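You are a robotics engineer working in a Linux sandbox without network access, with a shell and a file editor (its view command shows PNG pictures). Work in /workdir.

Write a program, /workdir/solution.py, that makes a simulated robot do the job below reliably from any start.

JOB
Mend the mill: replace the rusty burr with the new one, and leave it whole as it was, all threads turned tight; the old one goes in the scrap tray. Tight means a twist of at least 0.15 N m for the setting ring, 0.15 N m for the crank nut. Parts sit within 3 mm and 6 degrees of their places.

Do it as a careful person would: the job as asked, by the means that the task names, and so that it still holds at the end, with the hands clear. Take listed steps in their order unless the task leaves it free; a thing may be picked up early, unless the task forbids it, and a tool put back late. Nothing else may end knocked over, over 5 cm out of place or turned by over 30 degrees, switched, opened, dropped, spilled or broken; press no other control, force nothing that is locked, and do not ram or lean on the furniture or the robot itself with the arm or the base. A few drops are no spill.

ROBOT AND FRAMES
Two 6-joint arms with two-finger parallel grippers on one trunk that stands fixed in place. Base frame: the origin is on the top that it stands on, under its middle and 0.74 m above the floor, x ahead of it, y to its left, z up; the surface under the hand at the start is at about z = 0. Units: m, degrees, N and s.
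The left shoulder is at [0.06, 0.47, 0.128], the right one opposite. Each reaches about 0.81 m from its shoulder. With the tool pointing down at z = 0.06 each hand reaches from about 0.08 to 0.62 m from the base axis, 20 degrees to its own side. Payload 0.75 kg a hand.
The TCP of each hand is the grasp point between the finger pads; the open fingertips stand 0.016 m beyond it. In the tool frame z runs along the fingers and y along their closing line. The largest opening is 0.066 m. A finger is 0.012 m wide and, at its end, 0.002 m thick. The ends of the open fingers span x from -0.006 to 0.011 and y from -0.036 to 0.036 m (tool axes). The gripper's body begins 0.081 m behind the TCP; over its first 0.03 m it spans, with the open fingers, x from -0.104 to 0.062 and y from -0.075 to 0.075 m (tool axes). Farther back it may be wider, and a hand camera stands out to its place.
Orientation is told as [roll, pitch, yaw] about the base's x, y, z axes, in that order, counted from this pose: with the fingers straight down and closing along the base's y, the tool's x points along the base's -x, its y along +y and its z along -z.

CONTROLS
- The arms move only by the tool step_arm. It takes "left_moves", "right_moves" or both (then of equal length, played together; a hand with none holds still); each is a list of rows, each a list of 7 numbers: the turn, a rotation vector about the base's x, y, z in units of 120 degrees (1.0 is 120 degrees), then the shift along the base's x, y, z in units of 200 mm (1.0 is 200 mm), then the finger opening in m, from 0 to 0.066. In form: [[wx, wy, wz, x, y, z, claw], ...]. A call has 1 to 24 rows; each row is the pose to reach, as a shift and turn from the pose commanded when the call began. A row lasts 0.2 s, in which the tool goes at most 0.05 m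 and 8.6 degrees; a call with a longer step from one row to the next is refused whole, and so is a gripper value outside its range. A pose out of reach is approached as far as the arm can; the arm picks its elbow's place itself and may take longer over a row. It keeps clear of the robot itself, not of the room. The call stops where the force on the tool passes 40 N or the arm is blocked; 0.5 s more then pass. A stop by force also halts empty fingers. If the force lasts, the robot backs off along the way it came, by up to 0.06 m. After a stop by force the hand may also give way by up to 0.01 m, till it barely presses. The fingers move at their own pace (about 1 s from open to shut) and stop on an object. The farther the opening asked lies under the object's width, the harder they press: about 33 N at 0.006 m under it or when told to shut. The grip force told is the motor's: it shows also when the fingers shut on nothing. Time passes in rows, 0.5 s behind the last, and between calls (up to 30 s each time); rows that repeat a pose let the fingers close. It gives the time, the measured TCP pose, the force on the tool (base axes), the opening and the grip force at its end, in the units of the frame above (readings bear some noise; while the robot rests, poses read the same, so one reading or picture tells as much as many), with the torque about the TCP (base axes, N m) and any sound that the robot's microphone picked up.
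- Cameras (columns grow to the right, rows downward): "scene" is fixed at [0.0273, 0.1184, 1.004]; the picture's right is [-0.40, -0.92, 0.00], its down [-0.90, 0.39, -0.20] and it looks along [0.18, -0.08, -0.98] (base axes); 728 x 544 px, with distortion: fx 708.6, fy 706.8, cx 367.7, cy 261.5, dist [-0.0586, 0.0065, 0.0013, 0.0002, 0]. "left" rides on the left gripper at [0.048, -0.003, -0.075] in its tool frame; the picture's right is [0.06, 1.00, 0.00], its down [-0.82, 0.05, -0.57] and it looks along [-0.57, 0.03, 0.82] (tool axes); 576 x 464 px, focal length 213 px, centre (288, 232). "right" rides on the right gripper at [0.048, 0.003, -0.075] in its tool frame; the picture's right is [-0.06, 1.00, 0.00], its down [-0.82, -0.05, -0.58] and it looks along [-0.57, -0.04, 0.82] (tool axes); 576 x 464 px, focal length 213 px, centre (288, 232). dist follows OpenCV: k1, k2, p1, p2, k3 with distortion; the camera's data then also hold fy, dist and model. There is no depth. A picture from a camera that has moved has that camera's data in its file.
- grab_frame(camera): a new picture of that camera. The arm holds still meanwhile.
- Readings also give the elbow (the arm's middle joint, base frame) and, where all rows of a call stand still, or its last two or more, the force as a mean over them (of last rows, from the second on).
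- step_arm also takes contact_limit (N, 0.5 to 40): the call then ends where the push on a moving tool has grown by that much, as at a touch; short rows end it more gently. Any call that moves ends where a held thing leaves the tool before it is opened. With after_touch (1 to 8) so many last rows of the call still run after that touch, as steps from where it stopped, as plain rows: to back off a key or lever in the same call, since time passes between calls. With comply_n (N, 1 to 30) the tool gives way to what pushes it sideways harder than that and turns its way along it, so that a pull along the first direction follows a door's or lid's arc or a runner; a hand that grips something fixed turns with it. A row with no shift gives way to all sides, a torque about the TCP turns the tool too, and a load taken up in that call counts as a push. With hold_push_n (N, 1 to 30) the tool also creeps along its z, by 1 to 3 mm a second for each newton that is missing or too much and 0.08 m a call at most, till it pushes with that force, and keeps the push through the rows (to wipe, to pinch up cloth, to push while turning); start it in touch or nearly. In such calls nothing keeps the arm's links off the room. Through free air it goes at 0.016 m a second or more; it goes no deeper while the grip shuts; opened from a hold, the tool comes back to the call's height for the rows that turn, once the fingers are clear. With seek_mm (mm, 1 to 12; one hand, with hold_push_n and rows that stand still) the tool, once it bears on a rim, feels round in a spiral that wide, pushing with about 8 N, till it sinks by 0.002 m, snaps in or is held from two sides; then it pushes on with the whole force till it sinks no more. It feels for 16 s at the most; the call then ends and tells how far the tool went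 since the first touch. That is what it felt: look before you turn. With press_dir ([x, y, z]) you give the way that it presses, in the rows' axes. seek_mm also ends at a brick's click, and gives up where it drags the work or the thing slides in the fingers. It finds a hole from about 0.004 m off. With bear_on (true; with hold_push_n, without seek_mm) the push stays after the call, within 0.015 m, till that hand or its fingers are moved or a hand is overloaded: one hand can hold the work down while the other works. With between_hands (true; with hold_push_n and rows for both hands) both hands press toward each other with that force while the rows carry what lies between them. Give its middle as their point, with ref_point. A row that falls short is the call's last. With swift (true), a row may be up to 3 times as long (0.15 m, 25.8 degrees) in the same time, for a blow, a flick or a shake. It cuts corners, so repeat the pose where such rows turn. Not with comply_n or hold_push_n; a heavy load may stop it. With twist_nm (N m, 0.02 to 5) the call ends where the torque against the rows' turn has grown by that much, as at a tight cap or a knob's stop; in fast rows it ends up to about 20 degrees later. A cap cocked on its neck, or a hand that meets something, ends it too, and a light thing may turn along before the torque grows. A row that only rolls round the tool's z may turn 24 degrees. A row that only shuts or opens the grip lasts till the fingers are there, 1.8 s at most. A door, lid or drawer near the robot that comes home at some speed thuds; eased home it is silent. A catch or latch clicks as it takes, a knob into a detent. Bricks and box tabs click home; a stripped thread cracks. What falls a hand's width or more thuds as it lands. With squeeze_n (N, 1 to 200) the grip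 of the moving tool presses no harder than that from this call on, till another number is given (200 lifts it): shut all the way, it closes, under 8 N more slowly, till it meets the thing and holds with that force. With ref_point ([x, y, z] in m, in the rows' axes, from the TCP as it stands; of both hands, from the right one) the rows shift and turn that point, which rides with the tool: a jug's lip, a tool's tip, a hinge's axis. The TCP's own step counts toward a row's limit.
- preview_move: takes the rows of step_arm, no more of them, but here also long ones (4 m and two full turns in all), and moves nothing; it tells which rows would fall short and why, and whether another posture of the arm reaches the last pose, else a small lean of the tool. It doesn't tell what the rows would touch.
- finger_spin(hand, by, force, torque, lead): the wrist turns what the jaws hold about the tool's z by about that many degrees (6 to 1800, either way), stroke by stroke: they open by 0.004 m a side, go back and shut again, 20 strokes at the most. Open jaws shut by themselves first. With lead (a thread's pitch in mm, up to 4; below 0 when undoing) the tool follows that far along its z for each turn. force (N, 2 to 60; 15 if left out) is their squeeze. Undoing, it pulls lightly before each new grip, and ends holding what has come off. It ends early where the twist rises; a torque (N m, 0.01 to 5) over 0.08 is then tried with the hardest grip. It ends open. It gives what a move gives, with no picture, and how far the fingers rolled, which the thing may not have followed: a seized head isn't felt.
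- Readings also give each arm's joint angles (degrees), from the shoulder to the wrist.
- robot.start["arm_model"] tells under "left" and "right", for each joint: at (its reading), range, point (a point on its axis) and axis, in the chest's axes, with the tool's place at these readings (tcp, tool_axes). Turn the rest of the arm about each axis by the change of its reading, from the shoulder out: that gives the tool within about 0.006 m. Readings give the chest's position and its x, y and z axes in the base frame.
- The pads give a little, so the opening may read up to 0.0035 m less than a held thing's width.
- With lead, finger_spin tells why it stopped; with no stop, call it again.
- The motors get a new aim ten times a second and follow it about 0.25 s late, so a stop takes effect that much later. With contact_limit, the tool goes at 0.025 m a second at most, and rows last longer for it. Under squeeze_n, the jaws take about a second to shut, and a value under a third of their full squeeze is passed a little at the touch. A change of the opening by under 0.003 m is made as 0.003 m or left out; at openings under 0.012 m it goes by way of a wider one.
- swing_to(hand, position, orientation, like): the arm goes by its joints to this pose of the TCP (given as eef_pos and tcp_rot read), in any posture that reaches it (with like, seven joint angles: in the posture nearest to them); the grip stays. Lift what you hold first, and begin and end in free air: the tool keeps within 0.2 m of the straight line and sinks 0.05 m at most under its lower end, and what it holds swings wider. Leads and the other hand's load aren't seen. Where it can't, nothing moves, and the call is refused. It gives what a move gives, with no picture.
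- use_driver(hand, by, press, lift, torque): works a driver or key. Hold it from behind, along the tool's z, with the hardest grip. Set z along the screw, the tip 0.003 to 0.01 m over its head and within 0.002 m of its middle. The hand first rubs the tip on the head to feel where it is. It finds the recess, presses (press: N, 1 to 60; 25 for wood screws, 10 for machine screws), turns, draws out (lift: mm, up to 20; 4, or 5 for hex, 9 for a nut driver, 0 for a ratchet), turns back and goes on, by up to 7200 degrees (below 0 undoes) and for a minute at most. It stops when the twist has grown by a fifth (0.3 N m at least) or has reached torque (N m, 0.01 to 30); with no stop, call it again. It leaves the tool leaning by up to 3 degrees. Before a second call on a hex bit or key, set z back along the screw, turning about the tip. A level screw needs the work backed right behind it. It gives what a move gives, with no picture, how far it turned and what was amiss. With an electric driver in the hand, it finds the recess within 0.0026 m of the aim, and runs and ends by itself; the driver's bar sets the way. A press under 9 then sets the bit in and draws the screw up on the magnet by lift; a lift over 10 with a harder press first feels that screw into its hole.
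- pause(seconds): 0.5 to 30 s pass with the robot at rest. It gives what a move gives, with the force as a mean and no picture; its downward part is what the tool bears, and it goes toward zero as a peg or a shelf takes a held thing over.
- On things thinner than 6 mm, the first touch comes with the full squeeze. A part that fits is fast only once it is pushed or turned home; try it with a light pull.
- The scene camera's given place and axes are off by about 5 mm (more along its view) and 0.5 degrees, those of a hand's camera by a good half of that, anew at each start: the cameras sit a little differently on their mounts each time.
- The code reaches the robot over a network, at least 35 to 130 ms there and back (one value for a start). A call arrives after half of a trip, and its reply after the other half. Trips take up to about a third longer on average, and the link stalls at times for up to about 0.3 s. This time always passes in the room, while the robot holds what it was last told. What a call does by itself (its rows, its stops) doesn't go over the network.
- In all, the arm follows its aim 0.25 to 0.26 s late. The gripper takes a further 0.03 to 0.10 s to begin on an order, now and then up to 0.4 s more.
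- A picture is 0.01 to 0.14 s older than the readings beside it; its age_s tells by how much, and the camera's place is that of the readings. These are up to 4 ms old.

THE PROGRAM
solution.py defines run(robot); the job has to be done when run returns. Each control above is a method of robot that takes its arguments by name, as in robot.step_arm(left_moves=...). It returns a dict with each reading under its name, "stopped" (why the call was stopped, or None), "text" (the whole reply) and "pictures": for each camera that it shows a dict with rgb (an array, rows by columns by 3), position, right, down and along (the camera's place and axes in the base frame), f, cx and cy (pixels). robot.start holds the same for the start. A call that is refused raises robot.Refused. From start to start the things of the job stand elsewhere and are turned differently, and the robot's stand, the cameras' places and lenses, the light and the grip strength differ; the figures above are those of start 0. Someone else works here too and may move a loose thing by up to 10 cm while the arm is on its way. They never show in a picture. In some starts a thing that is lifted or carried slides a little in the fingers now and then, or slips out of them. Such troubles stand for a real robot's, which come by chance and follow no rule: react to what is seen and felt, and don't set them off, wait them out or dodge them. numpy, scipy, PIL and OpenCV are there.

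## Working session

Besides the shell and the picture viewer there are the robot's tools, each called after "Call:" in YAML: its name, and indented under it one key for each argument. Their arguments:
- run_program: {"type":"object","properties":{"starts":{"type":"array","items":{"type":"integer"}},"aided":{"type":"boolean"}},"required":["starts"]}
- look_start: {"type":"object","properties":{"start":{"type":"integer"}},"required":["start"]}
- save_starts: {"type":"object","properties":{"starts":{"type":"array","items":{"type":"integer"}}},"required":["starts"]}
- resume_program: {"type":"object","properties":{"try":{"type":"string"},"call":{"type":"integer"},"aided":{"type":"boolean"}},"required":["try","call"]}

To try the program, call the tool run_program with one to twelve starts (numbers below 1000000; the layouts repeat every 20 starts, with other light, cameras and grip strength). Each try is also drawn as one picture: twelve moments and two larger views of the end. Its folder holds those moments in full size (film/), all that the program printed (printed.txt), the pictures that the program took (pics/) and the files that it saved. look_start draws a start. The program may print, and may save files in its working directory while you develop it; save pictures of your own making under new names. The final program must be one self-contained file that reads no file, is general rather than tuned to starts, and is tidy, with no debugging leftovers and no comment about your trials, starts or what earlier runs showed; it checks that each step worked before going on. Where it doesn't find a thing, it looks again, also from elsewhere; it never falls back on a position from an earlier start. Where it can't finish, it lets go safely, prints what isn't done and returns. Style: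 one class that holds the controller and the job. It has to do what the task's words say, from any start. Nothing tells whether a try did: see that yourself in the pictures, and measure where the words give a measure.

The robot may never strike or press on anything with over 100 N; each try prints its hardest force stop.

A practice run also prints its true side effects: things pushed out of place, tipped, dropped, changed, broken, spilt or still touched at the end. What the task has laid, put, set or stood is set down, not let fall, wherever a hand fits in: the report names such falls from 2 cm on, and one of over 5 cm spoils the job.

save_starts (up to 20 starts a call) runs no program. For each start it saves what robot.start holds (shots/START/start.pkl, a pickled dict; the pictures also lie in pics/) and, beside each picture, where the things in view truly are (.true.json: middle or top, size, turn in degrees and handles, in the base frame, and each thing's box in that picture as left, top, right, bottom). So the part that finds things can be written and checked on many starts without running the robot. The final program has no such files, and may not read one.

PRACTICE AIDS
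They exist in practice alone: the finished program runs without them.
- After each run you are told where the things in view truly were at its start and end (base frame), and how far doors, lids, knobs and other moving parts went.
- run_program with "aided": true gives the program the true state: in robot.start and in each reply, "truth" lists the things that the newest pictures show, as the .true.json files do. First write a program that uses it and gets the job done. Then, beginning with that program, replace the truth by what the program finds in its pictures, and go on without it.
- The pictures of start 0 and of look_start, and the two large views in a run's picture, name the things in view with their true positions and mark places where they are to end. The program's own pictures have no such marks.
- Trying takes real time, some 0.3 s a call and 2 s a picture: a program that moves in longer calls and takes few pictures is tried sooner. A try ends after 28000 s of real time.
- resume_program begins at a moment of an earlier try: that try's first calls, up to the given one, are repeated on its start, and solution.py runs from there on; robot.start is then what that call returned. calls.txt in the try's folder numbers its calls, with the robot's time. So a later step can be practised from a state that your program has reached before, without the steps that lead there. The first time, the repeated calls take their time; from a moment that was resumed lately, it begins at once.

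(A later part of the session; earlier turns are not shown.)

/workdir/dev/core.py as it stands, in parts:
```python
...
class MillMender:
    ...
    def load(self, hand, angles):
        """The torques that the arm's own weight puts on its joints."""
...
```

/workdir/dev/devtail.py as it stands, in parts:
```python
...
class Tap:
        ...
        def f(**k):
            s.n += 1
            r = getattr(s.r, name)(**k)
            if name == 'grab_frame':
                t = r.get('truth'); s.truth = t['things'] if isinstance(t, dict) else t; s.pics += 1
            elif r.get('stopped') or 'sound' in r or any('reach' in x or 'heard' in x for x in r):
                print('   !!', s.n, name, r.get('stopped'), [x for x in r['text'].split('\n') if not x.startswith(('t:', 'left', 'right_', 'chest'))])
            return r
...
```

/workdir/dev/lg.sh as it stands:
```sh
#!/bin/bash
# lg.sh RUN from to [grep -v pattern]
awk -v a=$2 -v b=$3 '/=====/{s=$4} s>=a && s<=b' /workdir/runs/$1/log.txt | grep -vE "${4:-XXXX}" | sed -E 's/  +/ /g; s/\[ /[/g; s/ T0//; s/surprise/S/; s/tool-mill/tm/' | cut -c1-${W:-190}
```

```bash
cd /workdir; for s in 1 6 7 8 9 11 12 13 14 15 17; do echo "## $s"; grep "held \(nut\|ring\|spring\|rusty\|new\|crank\)" runs/028_start$s/log.txt | sed -E 's/ +/ /g; s/\[ /[/g; s/ at \[[^]]*\] y[-0-9.]+//; s/ change.*//; s/held //; s/ (r|l) q/ q/; s/^ ?[0-9]+ [0-9.]+ //' | awk '{ if ($0 ~ /rel/) sub(/err \[[^]]*\] /,""); printf "%s | ", $0 } END {print ""}' | cut -c1-1500; done; python3 - <<'EOF'
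import json,glob
for s in (8,13,14):
    p=sorted(glob.glob(f'/workdir/runs/028_start{s}/pics/*right.json'),key=lambda f:int(f.split('/')[-1].split('_')[0]))
    print(s,json.load(open(p[-1]))['position'])
EOF
```

```text
## 1
nut q0.87 t0.2 rel [-0.8 -0.4 0.4] T0 | nut q0.96 t0.1 rel [-4.9 -4.1 0.4] T0 | crank q0.50 t1.1 err [11.5 -5.0 10.4] ey-0.6 T7 | crank q0.42 t1.4 err [7.1 -3.7 9.4] ey-0.6 T6 | ring q0.80 t0.1 rel [-0.4 -1.4 -0.1] T0 | ring q0.85 t0.5 rel [-5.5 -2.3 0.9] T0 | spring q0.49 t0.8 rel [0.3 1.5 -1.9] T0 | spring q0.73 t0.7 rel [-2.6 -2.7 -2.3] T0 | rusty burr q0.82 t0.3 rel [0.6 -2.2 0.1] T1 | rusty burr q0.86 t0.4 rel [-0.9 -1.1 0.6] T0 | new burr q0.65 t0.2 rel [2.4 0.4 0.4] T0 | new burr q0.72 t0.2 rel [-0.1 0.7 1.1] T1 | spring q0.86 t0.8 rel [4.0 1.0 -1.4] T0 | spring q0.44 t0.3 rel [0.6 1.5 -2.7] T1 | ring q0.77 t0.3 rel [2.5 0.7 1.1] T0 | ring q0.69 t0.3 rel [0.4 0.4 0.5] T0 | crank q0.67 t0.6 err [0.1 0.9 -0.6] ey0.4 T0 | crank q0.65 t0.4 err [-2.2 1.0 -0.0] ey0.1 T1 | nut q0.90 t0.8 rel [1.6 1.4 0.9] T0 | nut q0.94 t0.4 rel [0.3 -0.4 1.4] T1 | 
## 6
nut q0.84 t0.3 rel [0.2 -0.0 0.6] T0 | nut q0.97 t0.3 rel [5.3 -0.3 1.4] T1 | crank q0.48 t1.0 err [-4.1 5.0 10.0] ey0.5 T7 | crank q0.50 t1.0 err [1.0 5.2 10.2] ey1.0 T6 | 
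## 7
nut q0.94 t0.1 rel [0.4 -0.3 0.0] T0 | nut q0.97 t0.2 rel [4.4 -0.3 2.8] T0 | crank q0.51 t1.6 err [2.1 0.9 10.9] ey-1.1 T7 | crank q0.55 t0.5 err [3.6 3.2 9.7] ey-0.1 T6 | ring q0.81 t0.7 rel [-0.9 -1.0 0.7] T1 | ring q0.84 t0.5 rel [2.9 -0.8 3.3] T1 | spring q0.61 t0.5 rel [-0.1 0.6 -0.3] T0 | spring q0.93 t0.3 rel [3.4 0.8 -0.1] T1 | rusty burr q0.83 t0.9 rel [0.8 -2.7 0.2] T1 | rusty burr q0.84 t0.5 rel [0.2 -1.0 0.1] T0 | new burr q0.66 t1.1 rel [-0.6 0.8 1.0] T1 | new burr q0.73 t0.5 rel [-0.4 0.8 0.6] T0 | spring q0.53 t0.9 rel [1.3 0.8 1.3] T0 | spring q0.67 t0.5 rel [-0.3 1.3 -1.1] T0 | ring q0.79 t0.1 rel [-0.2 1.3 2.9] T0 | ring q0.62 t0.5 rel [-0.7 0.4 0.5] T1 | crank q0.70 t2.0 err [4.4 -0.9 1.6] ey-0.2 T2 | crank q0.65 t0.3 err [3.6 0.4 0.5] ey-0.2 T0 | nut q0.92 t2.0 rel [0.8 0.9 2.6] T0 | nut q0.97 t0.6 rel [-0.2 0.1 1.1] T2 | 
## 8
nut q0.95 t0.1 rel [-0.5 -0.2 0.3] T0 | nut q0.98 t0.6 rel [2.7 -0.0 2.9] T0 | crank q0.54 t1.1 err [-6.3 3.3 10.0] ey0.0 T7 | crank q0.53 t0.2 err [-5.0 3.3 17.1] ey0.5 T9 | crank q0.53 t0.2 err [-4.5 3.4 17.6] ey0.6 T10 | crank q0.51 t0.3 err [-4.7 3.1 18.0] ey0.7 T10 | ring q0.76 t0.3 rel [0.5 0.2 0.9] T0 | ring q0.78 t0.5 rel [2.6 0.1 1.5] T0 | ring q0.78 t0.2 rel [2.0 0.4 1.5] T0 | ring q0.77 t0.3 rel [2.3 -0.3 2.3] T0 | spring q0.60 t0.5 rel [0.5 0.2 -0.0] T0 | spring q0.79 t0.9 rel [2.8 0.8 -0.2] T0 | rusty burr q0.74 t0.4 rel [0.5 -1.1 -0.3] T1 | rusty burr q0.80 t0.3 rel [3.5 -1.5 1.5] T0 | new burr q0.60 t1.4 rel [-1.9 1.6 59.7] T1 | 
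## 9
nut q0.74 t0.6 rel [-0.6 0.5 0.0] T1 | nut q0.84 t0.1 rel [18.4 9.4 4.4] T1 | crank q0.54 t1.2 err [-20.3 10.8 8.7] ey2.7 T6 | crank q0.58 t0.3 err [-4.4 13.9 10.5] ey2.6 T6 | ring q0.64 t0.4 rel [-1.3 0.1 0.5] T0 | ring q0.83 t0.3 rel [9.2 2.9 3.0] T1 | ring q0.81 t0.3 rel [9.3 3.0 2.6] T1 | ring q0.82 t0.3 rel [9.7 3.5 2.3] T1 | spring q0.63 t0.3 rel [-0.2 2.3 -0.8] T0 | spring q0.71 t1.1 rel [10.2 11.2 1.0] T1 | rusty burr q0.91 t0.8 rel [1.1 -1.2 -0.2] T1 | rusty burr q0.79 t0.4 rel [-0.3 0.2 0.3] T0 | new burr q0.63 t0.7 rel [-0.5 1.2 2.7] T0 | new burr q0.67 t0.2 rel [0.2 1.5 0.5] T0 | spring q0.76 t0.9 rel [0.6 3.3 1.0] T1 | spring q0.64 t0.2 rel [0.1 2.7 -1.1] T1 | ring q0.70 t1.1 rel [0.2 1.0 1.9] T0 | ring q0.60 t0.1 rel [-0.5 1.6 1.3] T1 | 
## 11
nut q0.84 t0.1 rel [-0.5 0.0 0.7] T0 | nut q0.93 t0.3 rel [-3.9 -0.1 -0.2] T0 | crank q0.33 t0.0 err [-0.0 -4.7 9.2] ey0.4 T7 | crank q0.36 t1.4 err [-3.4 -4.1 10.0] ey-0.5 T7 | crank q0.35 t1.0 err [-3.3 -4.7 9.6] ey0.6 T7 | crank q0.35 t0.9 err [-3.3 -4.7 9.6] ey0.1 T7 | ring q0.68 t0.6 rel [-0.3 -0.3 0.8] T0 | ring q0.76 t0.4 rel [-2.2 -0.2 0.2] T0 | ring q0.75 t0.4 rel [-1.5 0.1 0.2] T0 | ring q0.74 t0.3 rel [-1.9 0.3 0.4] T0 | spring q0.46 t0.1 rel [0.6 1.0 0.2] T0 | spring q0.54 t0.8 rel [-2.5 0.5 1.3] T0 | rusty burr q0.85 t0.7 rel [0.7 -1.4 0.1] T1 | rusty burr q0.87 t0.5 rel [0.7 -1.5 0.8] T0 | new burr q0.75 t0.7 rel [1.5 -0.3 1.7] T0 | new burr q0.68 t0.7 rel [-0.4 -0.2 0.8] T0 | spring q0.57 t1.2 rel [1.3 -1.3 2.8] T1 | spring q0.45 t0.0 rel [0.0 0.2 1.9] T1 | ring q0.72 t1.0 rel [1.5 -0.5 1.3] T0 | ring q0.59 t0.5 rel [-0.2 -0.6 2.2] T1 | ring q0.59 t1.8 rel [-0.4 0.0 1.0] T3 | crank q0.68 t2.2 err [-2.4 -1.8 -2.1] ey0.1 T2 | crank q0.62 t0.6 err [-6.6 0.5 1.4] ey0.7 T2 | nut q0.92 t0.8 rel [1.8 0.1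 0.4] T0 | nut q0.97 t0.4 rel [0.3 0.2 1.3] T1 | 
## 12
nut q0.79 t0.2 rel [-0.1 0.1 0.2] T0 | nut q0.97 t0.2 rel [2.5 0.9 2.2] T0 | crank q0.54 t0.1 err [-2.2 2.3 9.8] ey1.2 T7 | crank q0.46 t0.9 err [-2.2 2.0 18.7] ey1.7 T11 | crank q0.50 t0.3 err [-1.8 1.5 17.9] ey1.7 T11 | crank q0.55 t0.3 err [-1.7 1.6 17.4] ey1.2 T10 | ring q0.33 t0.9 rel [-0.2 2.1 1.4] T1 | ring q0.59 t0.7 rel [1.0 -0.7 1.6] T1 | ring q0.69 t0.5 rel [1.5 0.1 0.9] T1 | ring q0.69 t0.9 rel [1.4 0.1 2.1] T2 | spring q0.54 t0.3 rel [0.3 1.2 -0.8] T0 | spring q0.62 t0.4 rel [2.9 1.6 -1.2] T0 | rusty burr q0.87 t0.2 rel [0.7 -0.2 0.3] T0 | rusty burr q0.83 t0.4 rel [1.8 -1.0 0.3] T0 | new burr q0.57 t0.4 rel [1.3 1.7 0.5] T0 | new burr q0.66 t1.3 rel [-0.2 1.7 1.3] T1 | spring q0.54 t0.2 rel [1.2 0.6 1.7] T1 | spring q0.64 t0.9 rel [0.4 1.3 0.6] T1 | ring q0.72 t1.2 rel [0.7 1.4 1.3] T1 | ring q0.61 t0.1 rel [-0.3 0.7 0.6] T1 | crank q0.67 t0.7 err [-1.3 2.0 0.3] ey0.4 T0 | crank q0.67 t0.1 err [-3.6 1.9 -0.2] ey0.5 T0 | nut q0.97 t0.4 rel [1.5 0.7 1.9] T0 | nut q0.90 t0.2 rel [-0.3 -0.1 0.4] T1 | 
## 13
nut q0.84 t0.7 rel [0.9 0.5 1.4] T0 | nut q0.94 t0.3 rel [-2.8 -0.3 -0.3] T0 | crank q0.49 t0.9 err [-2.0 -3.3 8.7] ey1.0 T7 | 
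## 14
nut q0.74 t0.3 rel [0.5 0.5 0.1] T0 | 
## 15
nut q0.93 t0.2 rel [0.7 -0.0 0.3] T0 | nut q0.98 t0.5 rel [-1.4 -0.1 0.3] T1 | crank q0.52 t0.2 err [0.3 -5.9 8.4] ey-0.1 T6 | crank q0.55 t1.3 err [-1.8 -5.2 9.8] ey0.2 T6 | crank q0.54 t0.3 err [-1.8 -4.4 9.3] ey0.1 T6 | crank q0.44 t0.1 err [-1.8 -5.4 17.8] ey1.6 T11 | ring q0.76 t0.4 rel [-0.4 -0.8 0.2] T0 | ring q0.78 t0.4 rel [-1.0 -0.7 0.4] T1 | ring q0.76 t0.4 rel [-0.6 -1.2 0.4] T1 | spring q0.43 t0.3 rel [-0.4 -0.5 0.0] T0 | spring q0.63 t0.3 rel [-1.1 -0.3 -2.0] T0 | rusty burr q0.80 t0.4 rel [0.4 -1.0 0.1] T0 | rusty burr q0.85 t0.5 rel [1.5 -1.2 0.4] T0 | new burr q0.75 t0.6 rel [-1.1 1.5 0.6] T0 | new burr q0.63 t0.4 rel [0.1 0.4 0.2] T0 | 
## 17
nut q0.84 t0.1 rel [0.3 -0.1 0.6] T0 | nut q0.94 t0.1 rel [2.6 -0.9 1.7] T0 | crank q0.51 t1.2 err [7.2 4.3 11.1] ey0.6 T7 | crank q0.58 t0.8 err [10.0 4.4 12.0] ey0.7 T6 | ring q0.77 t0.3 rel [-0.4 -0.4 0.5] T0 | ring q0.77 t0.4 rel [1.3 -1.0 1.5] T0 | spring q0.57 t0.4 rel [0.4 0.7 -0.6] T0 | spring q0.87 t0.5 rel [1.7 1.6 -1.2] T1 | rusty burr q0.89 t0.4 rel [1.4 -1.7 -0.1] T1 | rusty burr q0.85 t0.3 rel [-0.4 -1.3 0.3] T0 | new burr q0.31 t2.7 rel [2.2 4.3 0.6] T13 | new burr q0.26 t0.5 rel [2.0 3.6 1.0] T14 | new burr q0.30 t0.3 rel [1.3 3.4 0.9] T14 | new burr q0.27 t0.4 rel [1.3 3.3 0.9] T14 | new burr q0.30 t0.2 rel [1.4 3.1 0.2] T13 | new burr q0.26 t0.1 rel [1.8 3.5 0.9] T13 | new burr q0.27 t0.4 rel [1.7 3.3 0.1] T13 | new burr q0.27 t0.4 rel [1.4 3.9 0.2] T13 | new burr q0.26 t0.3 rel [1.4 3.7 -0.2] T13 | 
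8 [0.1793, -0.2545, 0.1889]
13 [0.1725, -0.2441, 0.1764]
14 [0.2272, -0.3537, 0.167]
```

```bash
cd /workdir; python3 dev/sh.py 4 480 1.3 028_start16 '*:mill'
```

```text
(no output)
```

View /workdir/v/a.png

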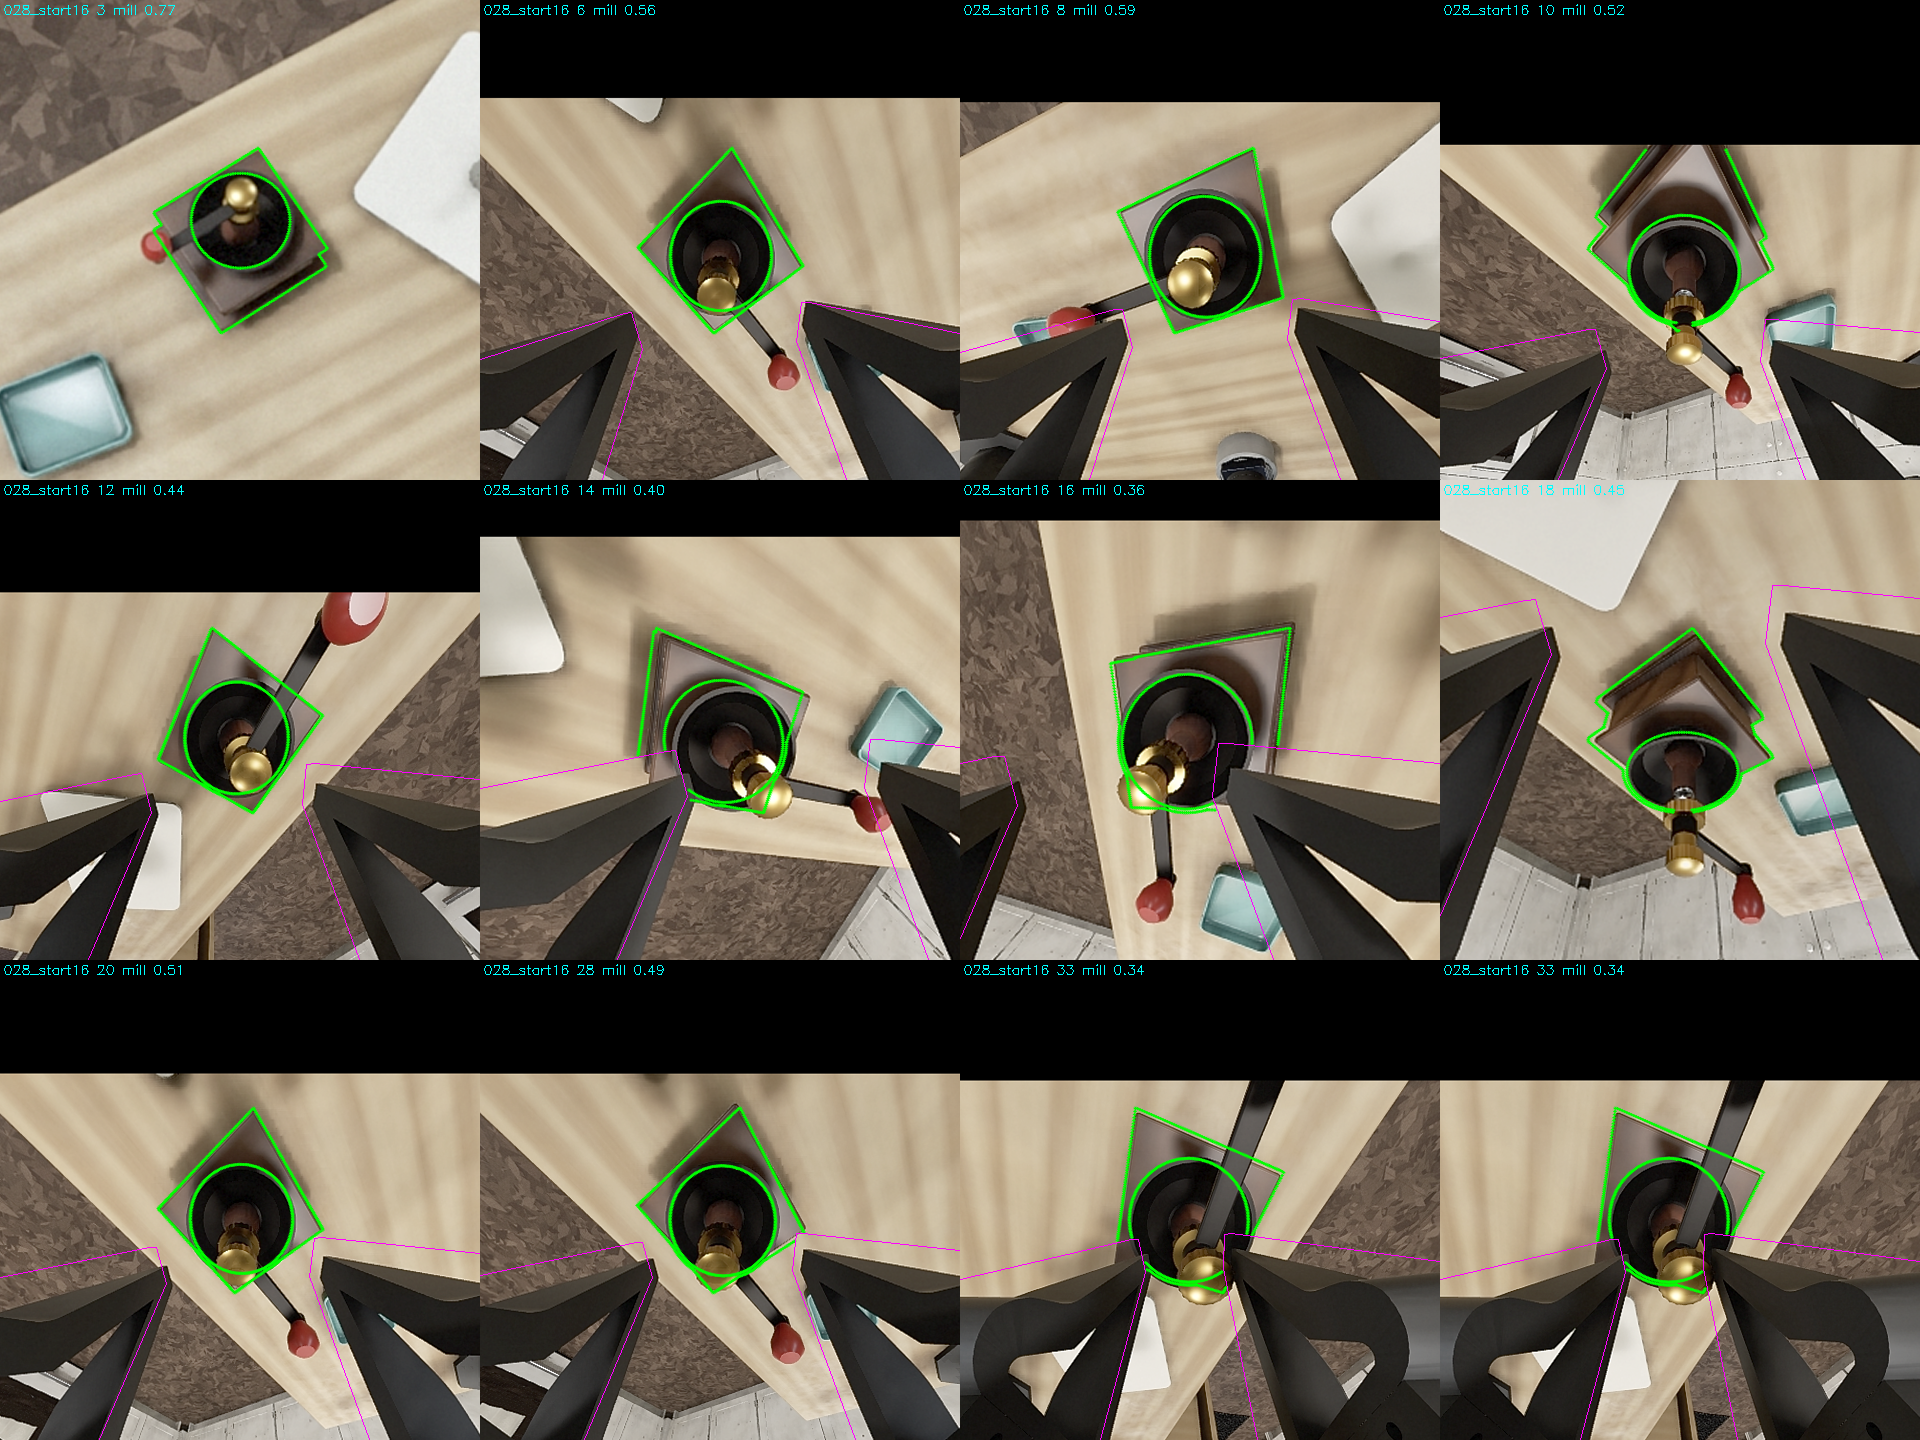

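```bash
cd /workdir; for r in 026_start3 027_start3; do echo "## $r"; grep -E "TRUE|tighten|probe|screw" runs/$r/log.txt | sed -E 's/ +/ /g; s/tool-mill \[[^]]*\] //; s/F \[[^]]*\] //; s/ w .*turned/ turned/; s/ w 0.*//' | awk '/TRUE/{print p, "=>", $4,$5,$6,$7,$8,$9,$10,$11,$12,$13; next}{p=$0}' | tail -62; done; W=120 dev/lg.sh 028_start12 12 13 "settle|mill r" | tail -22 | sed -E 's/tm \[[^]]*\] //'
```

```text
## 026_start3
 723 971.1 screw roll -16 Tz 0.04 turned 50.0 => mill 121 nut -29 crank -3 tilt 0  
 725 972.2 screw roll -26 Tz 0.07 turned 40.0 => mill 121 nut -39 crank -3 tilt 0  
 727 973.5 screw roll -36 Tz 0.03 turned 30.0 => mill 121 nut -49 crank -3 tilt 0  
 729 974.6 screw roll -46 Tz 0.04 turned 20.0 => mill 121 nut -59 crank -3 tilt 0  
 731 975.8 screw roll -56 Tz 0.08 turned 10.0 => mill 121 nut -69 crank -3 tilt 0  
 733 977.0 screw roll -66 Tz 0.04 turned -0.0 => mill 121 nut -79 crank -3 tilt 0  
 735 978.2 screw roll -76 Tz 0.07 turned -10.0 => mill 121 nut -89 crank -3 tilt 0  
 737 979.3 screw roll -86 Tz 0.1 turned -20.0 => mill 121 nut -99 crank -3 tilt 0  
 739 980.5 screw roll -96 Tz 0.22 turned -30.0 => mill 121 nut -108 crank -4 tilt 0  
 750 991.5 tighten roll 58 Tz 0.24 => mill 121 nut -111 crank -5 tilt 0  
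 752 992.7 tighten roll 54 Tz 0.24 => mill 121 nut -114 crank -6 tilt 0  
 754 993.9 tighten roll 50 Tz 0.31 => mill 121 nut -118 crank -6 tilt 0  
 756 995.2 tighten roll 46 Tz 0.32 => mill 121 nut -122 crank -7 tilt 0  
 756 995.2 tighten roll 46 Tz 0.32 => mill 121 nut -122 crank -7 tilt 0  
 756 995.2 tighten roll 46 Tz 0.32 => mill 121 nut -121 crank -7 tilt 0  
 756 995.2 tighten roll 46 Tz 0.32 => mill 121 nut -119 crank -4 tilt 0  
 756 995.2 tighten roll 46 Tz 0.32 => mill 121 nut -115 crank -1 tilt 0  
 796 1028.9 probe roll -1 Tz 0.25 => mill 121 nut -116 crank -2 tilt 0  
 798 1030.0 probe roll -4 Tz 0.28 => mill 121 nut -118 crank -3 tilt 0  
 800 1031.2 probe roll -7 Tz 0.25 => mill 121 nut -119 crank -4 tilt 0  
 802 1032.4 probe roll -10 Tz 0.23 => mill 121 nut -119 crank -5 tilt 0  
 804 1033.6 probe roll -13 Tz 0.34 => mill 121 nut -121 crank -6 tilt 0  
 806 1034.7 probe roll -16 Tz 0.34 => mill 121 nut -122 crank -7 tilt 0  
 808 1035.9 probe roll -19 Tz 0.4 => mill 121 nut -125 crank -8 tilt 0  
 810 1037.1 probe roll -22 Tz 0.42 => mill 121 nut -126 crank -9 tilt 0  
 812 1038.2 probe roll -25 Tz 0.4 => mill 121 nut -128 crank -10 tilt 0  
 814 1039.4 probe roll -28 Tz 0.44 => mill 121 nut -130 crank -11 tilt 0  
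 816 1040.6 probe roll -31 Tz 0.51 => mill 121 nut -132 crank -11 tilt 0  
 818 1041.7 probe roll -34 Tz 0.39 => mill 121 nut -134 crank -12 tilt 0  
 820 1042.9 probe roll -37 Tz 0.34 => mill 121 nut -134 crank -13 tilt 0  
 822 1044.1 probe roll -40 Tz 0.36 => mill 121 nut -135 crank -13 tilt 0  
 837 1058.5 probe roll 5 Tz -0.3 => mill 121 nut -134 crank -12 tilt 0  
 839 1059.6 probe roll 8 Tz -0.27 => mill 121 nut -134 crank -12 tilt 0  
 841 1060.8 probe roll 11 Tz -0.24 => mill 121 nut -133 crank -11 tilt 0  
 843 1061.9 probe roll 14 Tz -0.26 => mill 121 nut -132 crank -11 tilt 0  
 845 1063.1 probe roll 17 Tz -0.22 => mill 121 nut -131 crank -10 tilt 0  
 847 1064.3 probe roll 20 Tz -0.23 => mill 121 nut -131 crank -10 tilt 0  
 849 1065.5 probe roll 23 Tz -0.31 => mill 121 nut -130 crank -9 tilt 0  
 851 1066.6 probe roll 26 Tz -0.36 => mill 121 nut -129 crank -8 tilt 0  
 853 1067.8 probe roll 29 Tz -0.38 => mill 121 nut -127 crank -7 tilt 0  
 855 1069.0 probe roll 32 Tz -0.34 => mill 121 nut -124 crank -4 tilt 0  
 857 1070.1 probe roll 35 Tz -0.29 => mill 121 nut -121 crank -1 tilt 0  
 859 1071.3 probe roll 38 Tz -0.26 => mill 121 nut -118 crank 2 tilt 0  
 861 1072.4 probe roll 41 Tz -0.22 => mill 121 nut -115 crank 5 tilt 0  
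 863 1073.6 probe roll 44 Tz -0.21 => mill 121 nut -112 crank 8 tilt 0  
 865 1074.8 probe roll 47 Tz -0.26 => mill 121 nut -109 crank 11 tilt 0  
 867 1076.0 probe roll 50 Tz -0.25 => mill 121 nut -106 crank 14 tilt 0  
 869 1077.2 probe roll 53 Tz -0.31 => mill 121 nut -103 crank 16 tilt 0  
 871 1078.3 probe roll 56 Tz -0.24 => mill 121 nut -100 crank 19 tilt 0  
 873 1079.5 probe roll 59 Tz -0.31 => mill 121 nut -97 crank 22 tilt 0  
 875 1080.7 probe roll 62 Tz -0.31 => mill 121 nut -94 crank 25 tilt 0  
 877 1081.9 probe roll 65 Tz -0.32 => mill 121 nut -92 crank 27 tilt 0  
 879 1083.0 probe roll 68 Tz -0.32 => mill 121 nut -88 crank 30 tilt 0  
 881 1084.2 probe roll 71 Tz -0.32 => mill 121 nut -86 crank 33 tilt 0  
 883 1085.5 probe roll 74 Tz -0.3 => mill 121 nut -83 crank 36 tilt 0  
## 027_start3
 603 801.8 probe roll 54 Tz -0.03 => mill 119 nut -123 crank 2 ring -73 tilt 6
 605 803.0 probe roll 57 Tz -0.04 => mill 119 nut -123 crank 5 ring -73 tilt 6
 607 804.2 probe roll 60 Tz -0.08 => mill 119 nut -123 crank 7 ring -73 tilt 6
 609 805.3 probe roll 63 Tz -0.02 => mill 119 nut -123 crank 10 ring -73 tilt 5
 611 806.5 probe roll 66 Tz -0.02 => mill 119 nut -123 crank 13 ring -73 tilt 4
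 613 807.7 probe roll 69 Tz -0.02 => mill 119 nut -123 crank 15 ring -73 tilt 3
 615 809.1 probe roll 72 Tz -0.02 => mill 119 nut -123 crank 18 ring -73 tilt 3
 617 810.3 probe roll 75 Tz -0.03 => mill 119 nut -123 crank 20 ring -73 tilt 2
 619 811.5 probe roll 78 Tz -0.05 => mill 119 nut -123 crank 23 ring -73 tilt 2
 621 812.6 probe roll 81 Tz -0.04 => mill 119 nut -123 crank 26 ring -73 tilt 1
 623 813.8 probe roll 84 Tz -0.05 => mill 119 nut -123 crank 28 ring -73 tilt 1
 625 815.0 probe roll 87 Tz -0.03 => mill 119 nut -123 crank 32 ring -73 tilt 1
 627 816.1 probe roll 84 Tz 0.01 => mill 119 nut -123 crank 29 ring -73 tilt 1
 629 817.3 probe roll 81 Tz 0.02 => mill 119 nut -123 crank 26 ring -73 tilt 1
 631 818.5 probe roll 78 Tz 0.05 => mill 119 nut -123 crank 23 ring -73 tilt 1
 633 819.6 probe roll 75 Tz 0.02 => mill 119 nut -123 crank 20 ring -73 tilt 1
 635 820.8 probe roll 72 Tz 0.02 => mill 119 nut -123 crank 17 ring -73 tilt 1
 637 822.0 probe roll 69 Tz 0.0 => mill 119 nut -123 crank 14 ring -73 tilt 1
 639 823.1 probe roll 66 Tz 0.02 => mill 119 nut -123 crank 11 ring -73 tilt 1
 641 824.3 probe roll 63 Tz -0.02 => mill 119 nut -123 crank 8 ring -73 tilt 1
 643 825.6 probe roll 60 Tz -0.03 => mill 119 nut -123 crank 5 ring -73 tilt 1
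 645 826.7 probe roll 57 Tz 0.01 => mill 119 nut -123 crank 2 ring -73 tilt 1
 647 827.9 probe roll 54 Tz 0.01 => mill 119 nut -123 crank -1 ring -73 tilt 1
 649 829.0 probe roll 51 Tz 0.02 => mill 119 nut -123 crank -4 ring -73 tilt 0
 651 830.2 probe roll 48 Tz 0.03 => mill 119 nut -123 crank -7 ring -73 tilt 0
 653 831.4 probe roll 45 Tz 0.0 => mill 119 nut -123 crank -10 ring -73 tilt 0
 655 832.6 probe roll 42 Tz 0.01 => mill 119 nut -123 crank -13 ring -73 tilt 0
 657 833.8 probe roll 39 Tz 0.0 => mill 119 nut -123 crank -16 ring -73 tilt 0
 659 835.1 probe roll 36 Tz 0.03 => mill 119 nut -123 crank -19 ring -73 tilt 0
 661 836.3 probe roll 33 Tz 0.06 => mill 119 nut -123 crank -22 ring -73 tilt 0
 663 837.5 probe roll 30 Tz 0.16 => mill 119 nut -123 crank -24 ring -73 tilt 0
 665 838.6 probe roll 27 Tz 0.12 => mill 119 nut -123 crank -24 ring -73 tilt 0
 667 839.8 probe roll 24 Tz 0.17 => mill 119 nut -123 crank -24 ring -73 tilt 0
 669 841.0 probe roll 21 Tz 0.11 => mill 119 nut -123 crank -24 ring -73 tilt 0
 671 842.1 probe roll 18 Tz 0.08 => mill 119 nut -123 crank -24 ring -73 tilt 0
 673 843.3 probe roll 15 Tz 0.04 => mill 119 nut -123 crank -24 ring -73 tilt 0
 675 844.6 probe roll 57 Tz -0.05 => mill 119 nut -123 crank 17 ring -73 tilt 0
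 679 847.9 probe roll 56 Tz 0.0 => mill 119 nut -123 crank 16 ring -73 tilt 1
 813 1032.2 screw roll -56 Tz 0.04 turned 10.0 => mill 119 nut -69 crank 0 ring -73 tilt 0
 815 1033.4 screw roll -66 Tz 0.04 turned -0.0 => mill 119 nut -79 crank 0 ring -73 tilt 0
 817 1034.6 screw roll -76 Tz 0.07 turned -10.0 => mill 119 nut -89 crank 0 ring -73 tilt 0
 819 1035.7 screw roll -86 Tz 0.15 turned -20.0 => mill 119 nut -98 crank -1 ring -73 tilt 0
 830 1047.7 tighten roll 58 Tz 0.13 => mill 119 nut -101 crank -1 ring -73 tilt 0
 832 1048.8 tighten roll 54 Tz 0.17 => mill 119 nut -105 crank -2 ring -73 tilt 0
 834 1050.0 tighten roll 50 Tz 0.22 => mill 119 nut -108 crank -2 ring -74 tilt 0
 836 1051.2 tighten roll 46 Tz 0.26 => mill 119 nut -111 crank -3 ring -75 tilt 0
 838 1052.4 tighten roll 42 Tz 0.2 => mill 119 nut -113 crank -4 ring -75 tilt 0
 840 1053.5 tighten roll 38 Tz 0.31 => mill 119 nut -116 crank -4 ring -76 tilt 0
 842 1054.7 tighten roll 34 Tz 0.32 => mill 119 nut -118 crank -5 ring -76 tilt 0
 846 1058.0 probe roll 36 Tz -0.03 => mill 119 nut -118 crank -5 ring -76 tilt 0
 774 1039.2 turn roll 7 F [-1.4, -1.1, 3.5] Tz 0.07 w 0.0231 g 23.6 turned 70.0
 775 1040.2 turn roll -3 F [-1.2, -2.0, 3.4] Tz 0.03 w 0.0231 g 22.8 turned 60.0
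 776 1041.2 turn roll -13 F [-0.4, -2.0, 3.7] Tz 0.01 w 0.0231 g 23.5 turned 50.0
 777 1042.3 turn roll -23 F [-0.4, -2.5, 3.0] Tz 0.02 w 0.0231 g 23.2 turned 40.0
 778 1043.3 turn roll -33 F [-0.1, -1.6, 3.4] Tz 0.0 w 0.0231 g 23.5 turned 30.0
 779 1044.3 turn roll -43 F [-0.9, -1.3, 3.7] Tz 0.01 w 0.0231 g 23.6 turned 20.0
 780 1045.4 turn roll -53 F [-0.7, -1.7, 3.4] Tz 0.06 w 0.0231 g 23.6 turned 10.0
 781 1046.4 turn roll -63 F [-0.7, -1.3, 3.4] Tz 0.06 w 0.0231 g 23.1 turned -0.0
 782 1047.4 turn roll -73 F [-0.1, -1.6, 3.8] Tz 0.09 w 0.0231 g 23.5 turned -10.0
 783 1048.5 turn roll -83 F [-0.3, -2.5, 0.4] Tz 0.1 w 0.0231 g 23.5 turned -20.0
 784 1049.5 turn roll -93 F [-1.4, -3.3, 1.7] Tz 0.21 w 0.0231 g 23.6 turned -30.0
 795 1061.3 grip roll 62 F [-1.0, -5.2, -0.5] Tz 0.04 w 0.0228 g 30.1 goal 169.0
 796 1062.5 turn roll 56 F [-1.4, -4.1, 12.0] Tz 0.23 w 0.0228 g 30.3 turned -6.0
 797 1063.6 turn roll 50 F [-0.1, -4.8, 9.7] Tz 0.28 w 0.0228 g 29.7 turned -12.0
 798 1064.6 turn roll 44 F [-0.5, -3.5, 9.1] Tz 0.23 w 0.0228 g 29.7 turned -18.0
 799 1065.8 turn roll 38 F [-1.2, -2.0, 9.6] Tz 0.16 w 0.0228 g 29.6 turned -24.0
 800 1066.8 turn roll 32 F [-0.7, -4.7, 6.4] Tz 0.3 w 0.0228 g 29.8 turned -30.0
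 801 1067.8 turn roll 26 F [0.1, -2.0, 5.9] Tz 0.35 w 0.0228 g 29.6 turned -36.0
 805 1071.6 CHECKPOINT after 12
 805 1071.6 ===== 13 check the mill
 809 1075.5 crank r q0.65 at [169.7 -11.1 136.8] y116.8 t0.2 err [-2.7 1.7 -0.2] ey0.8
 812 1080.0 CHECKPOINT after 13
```

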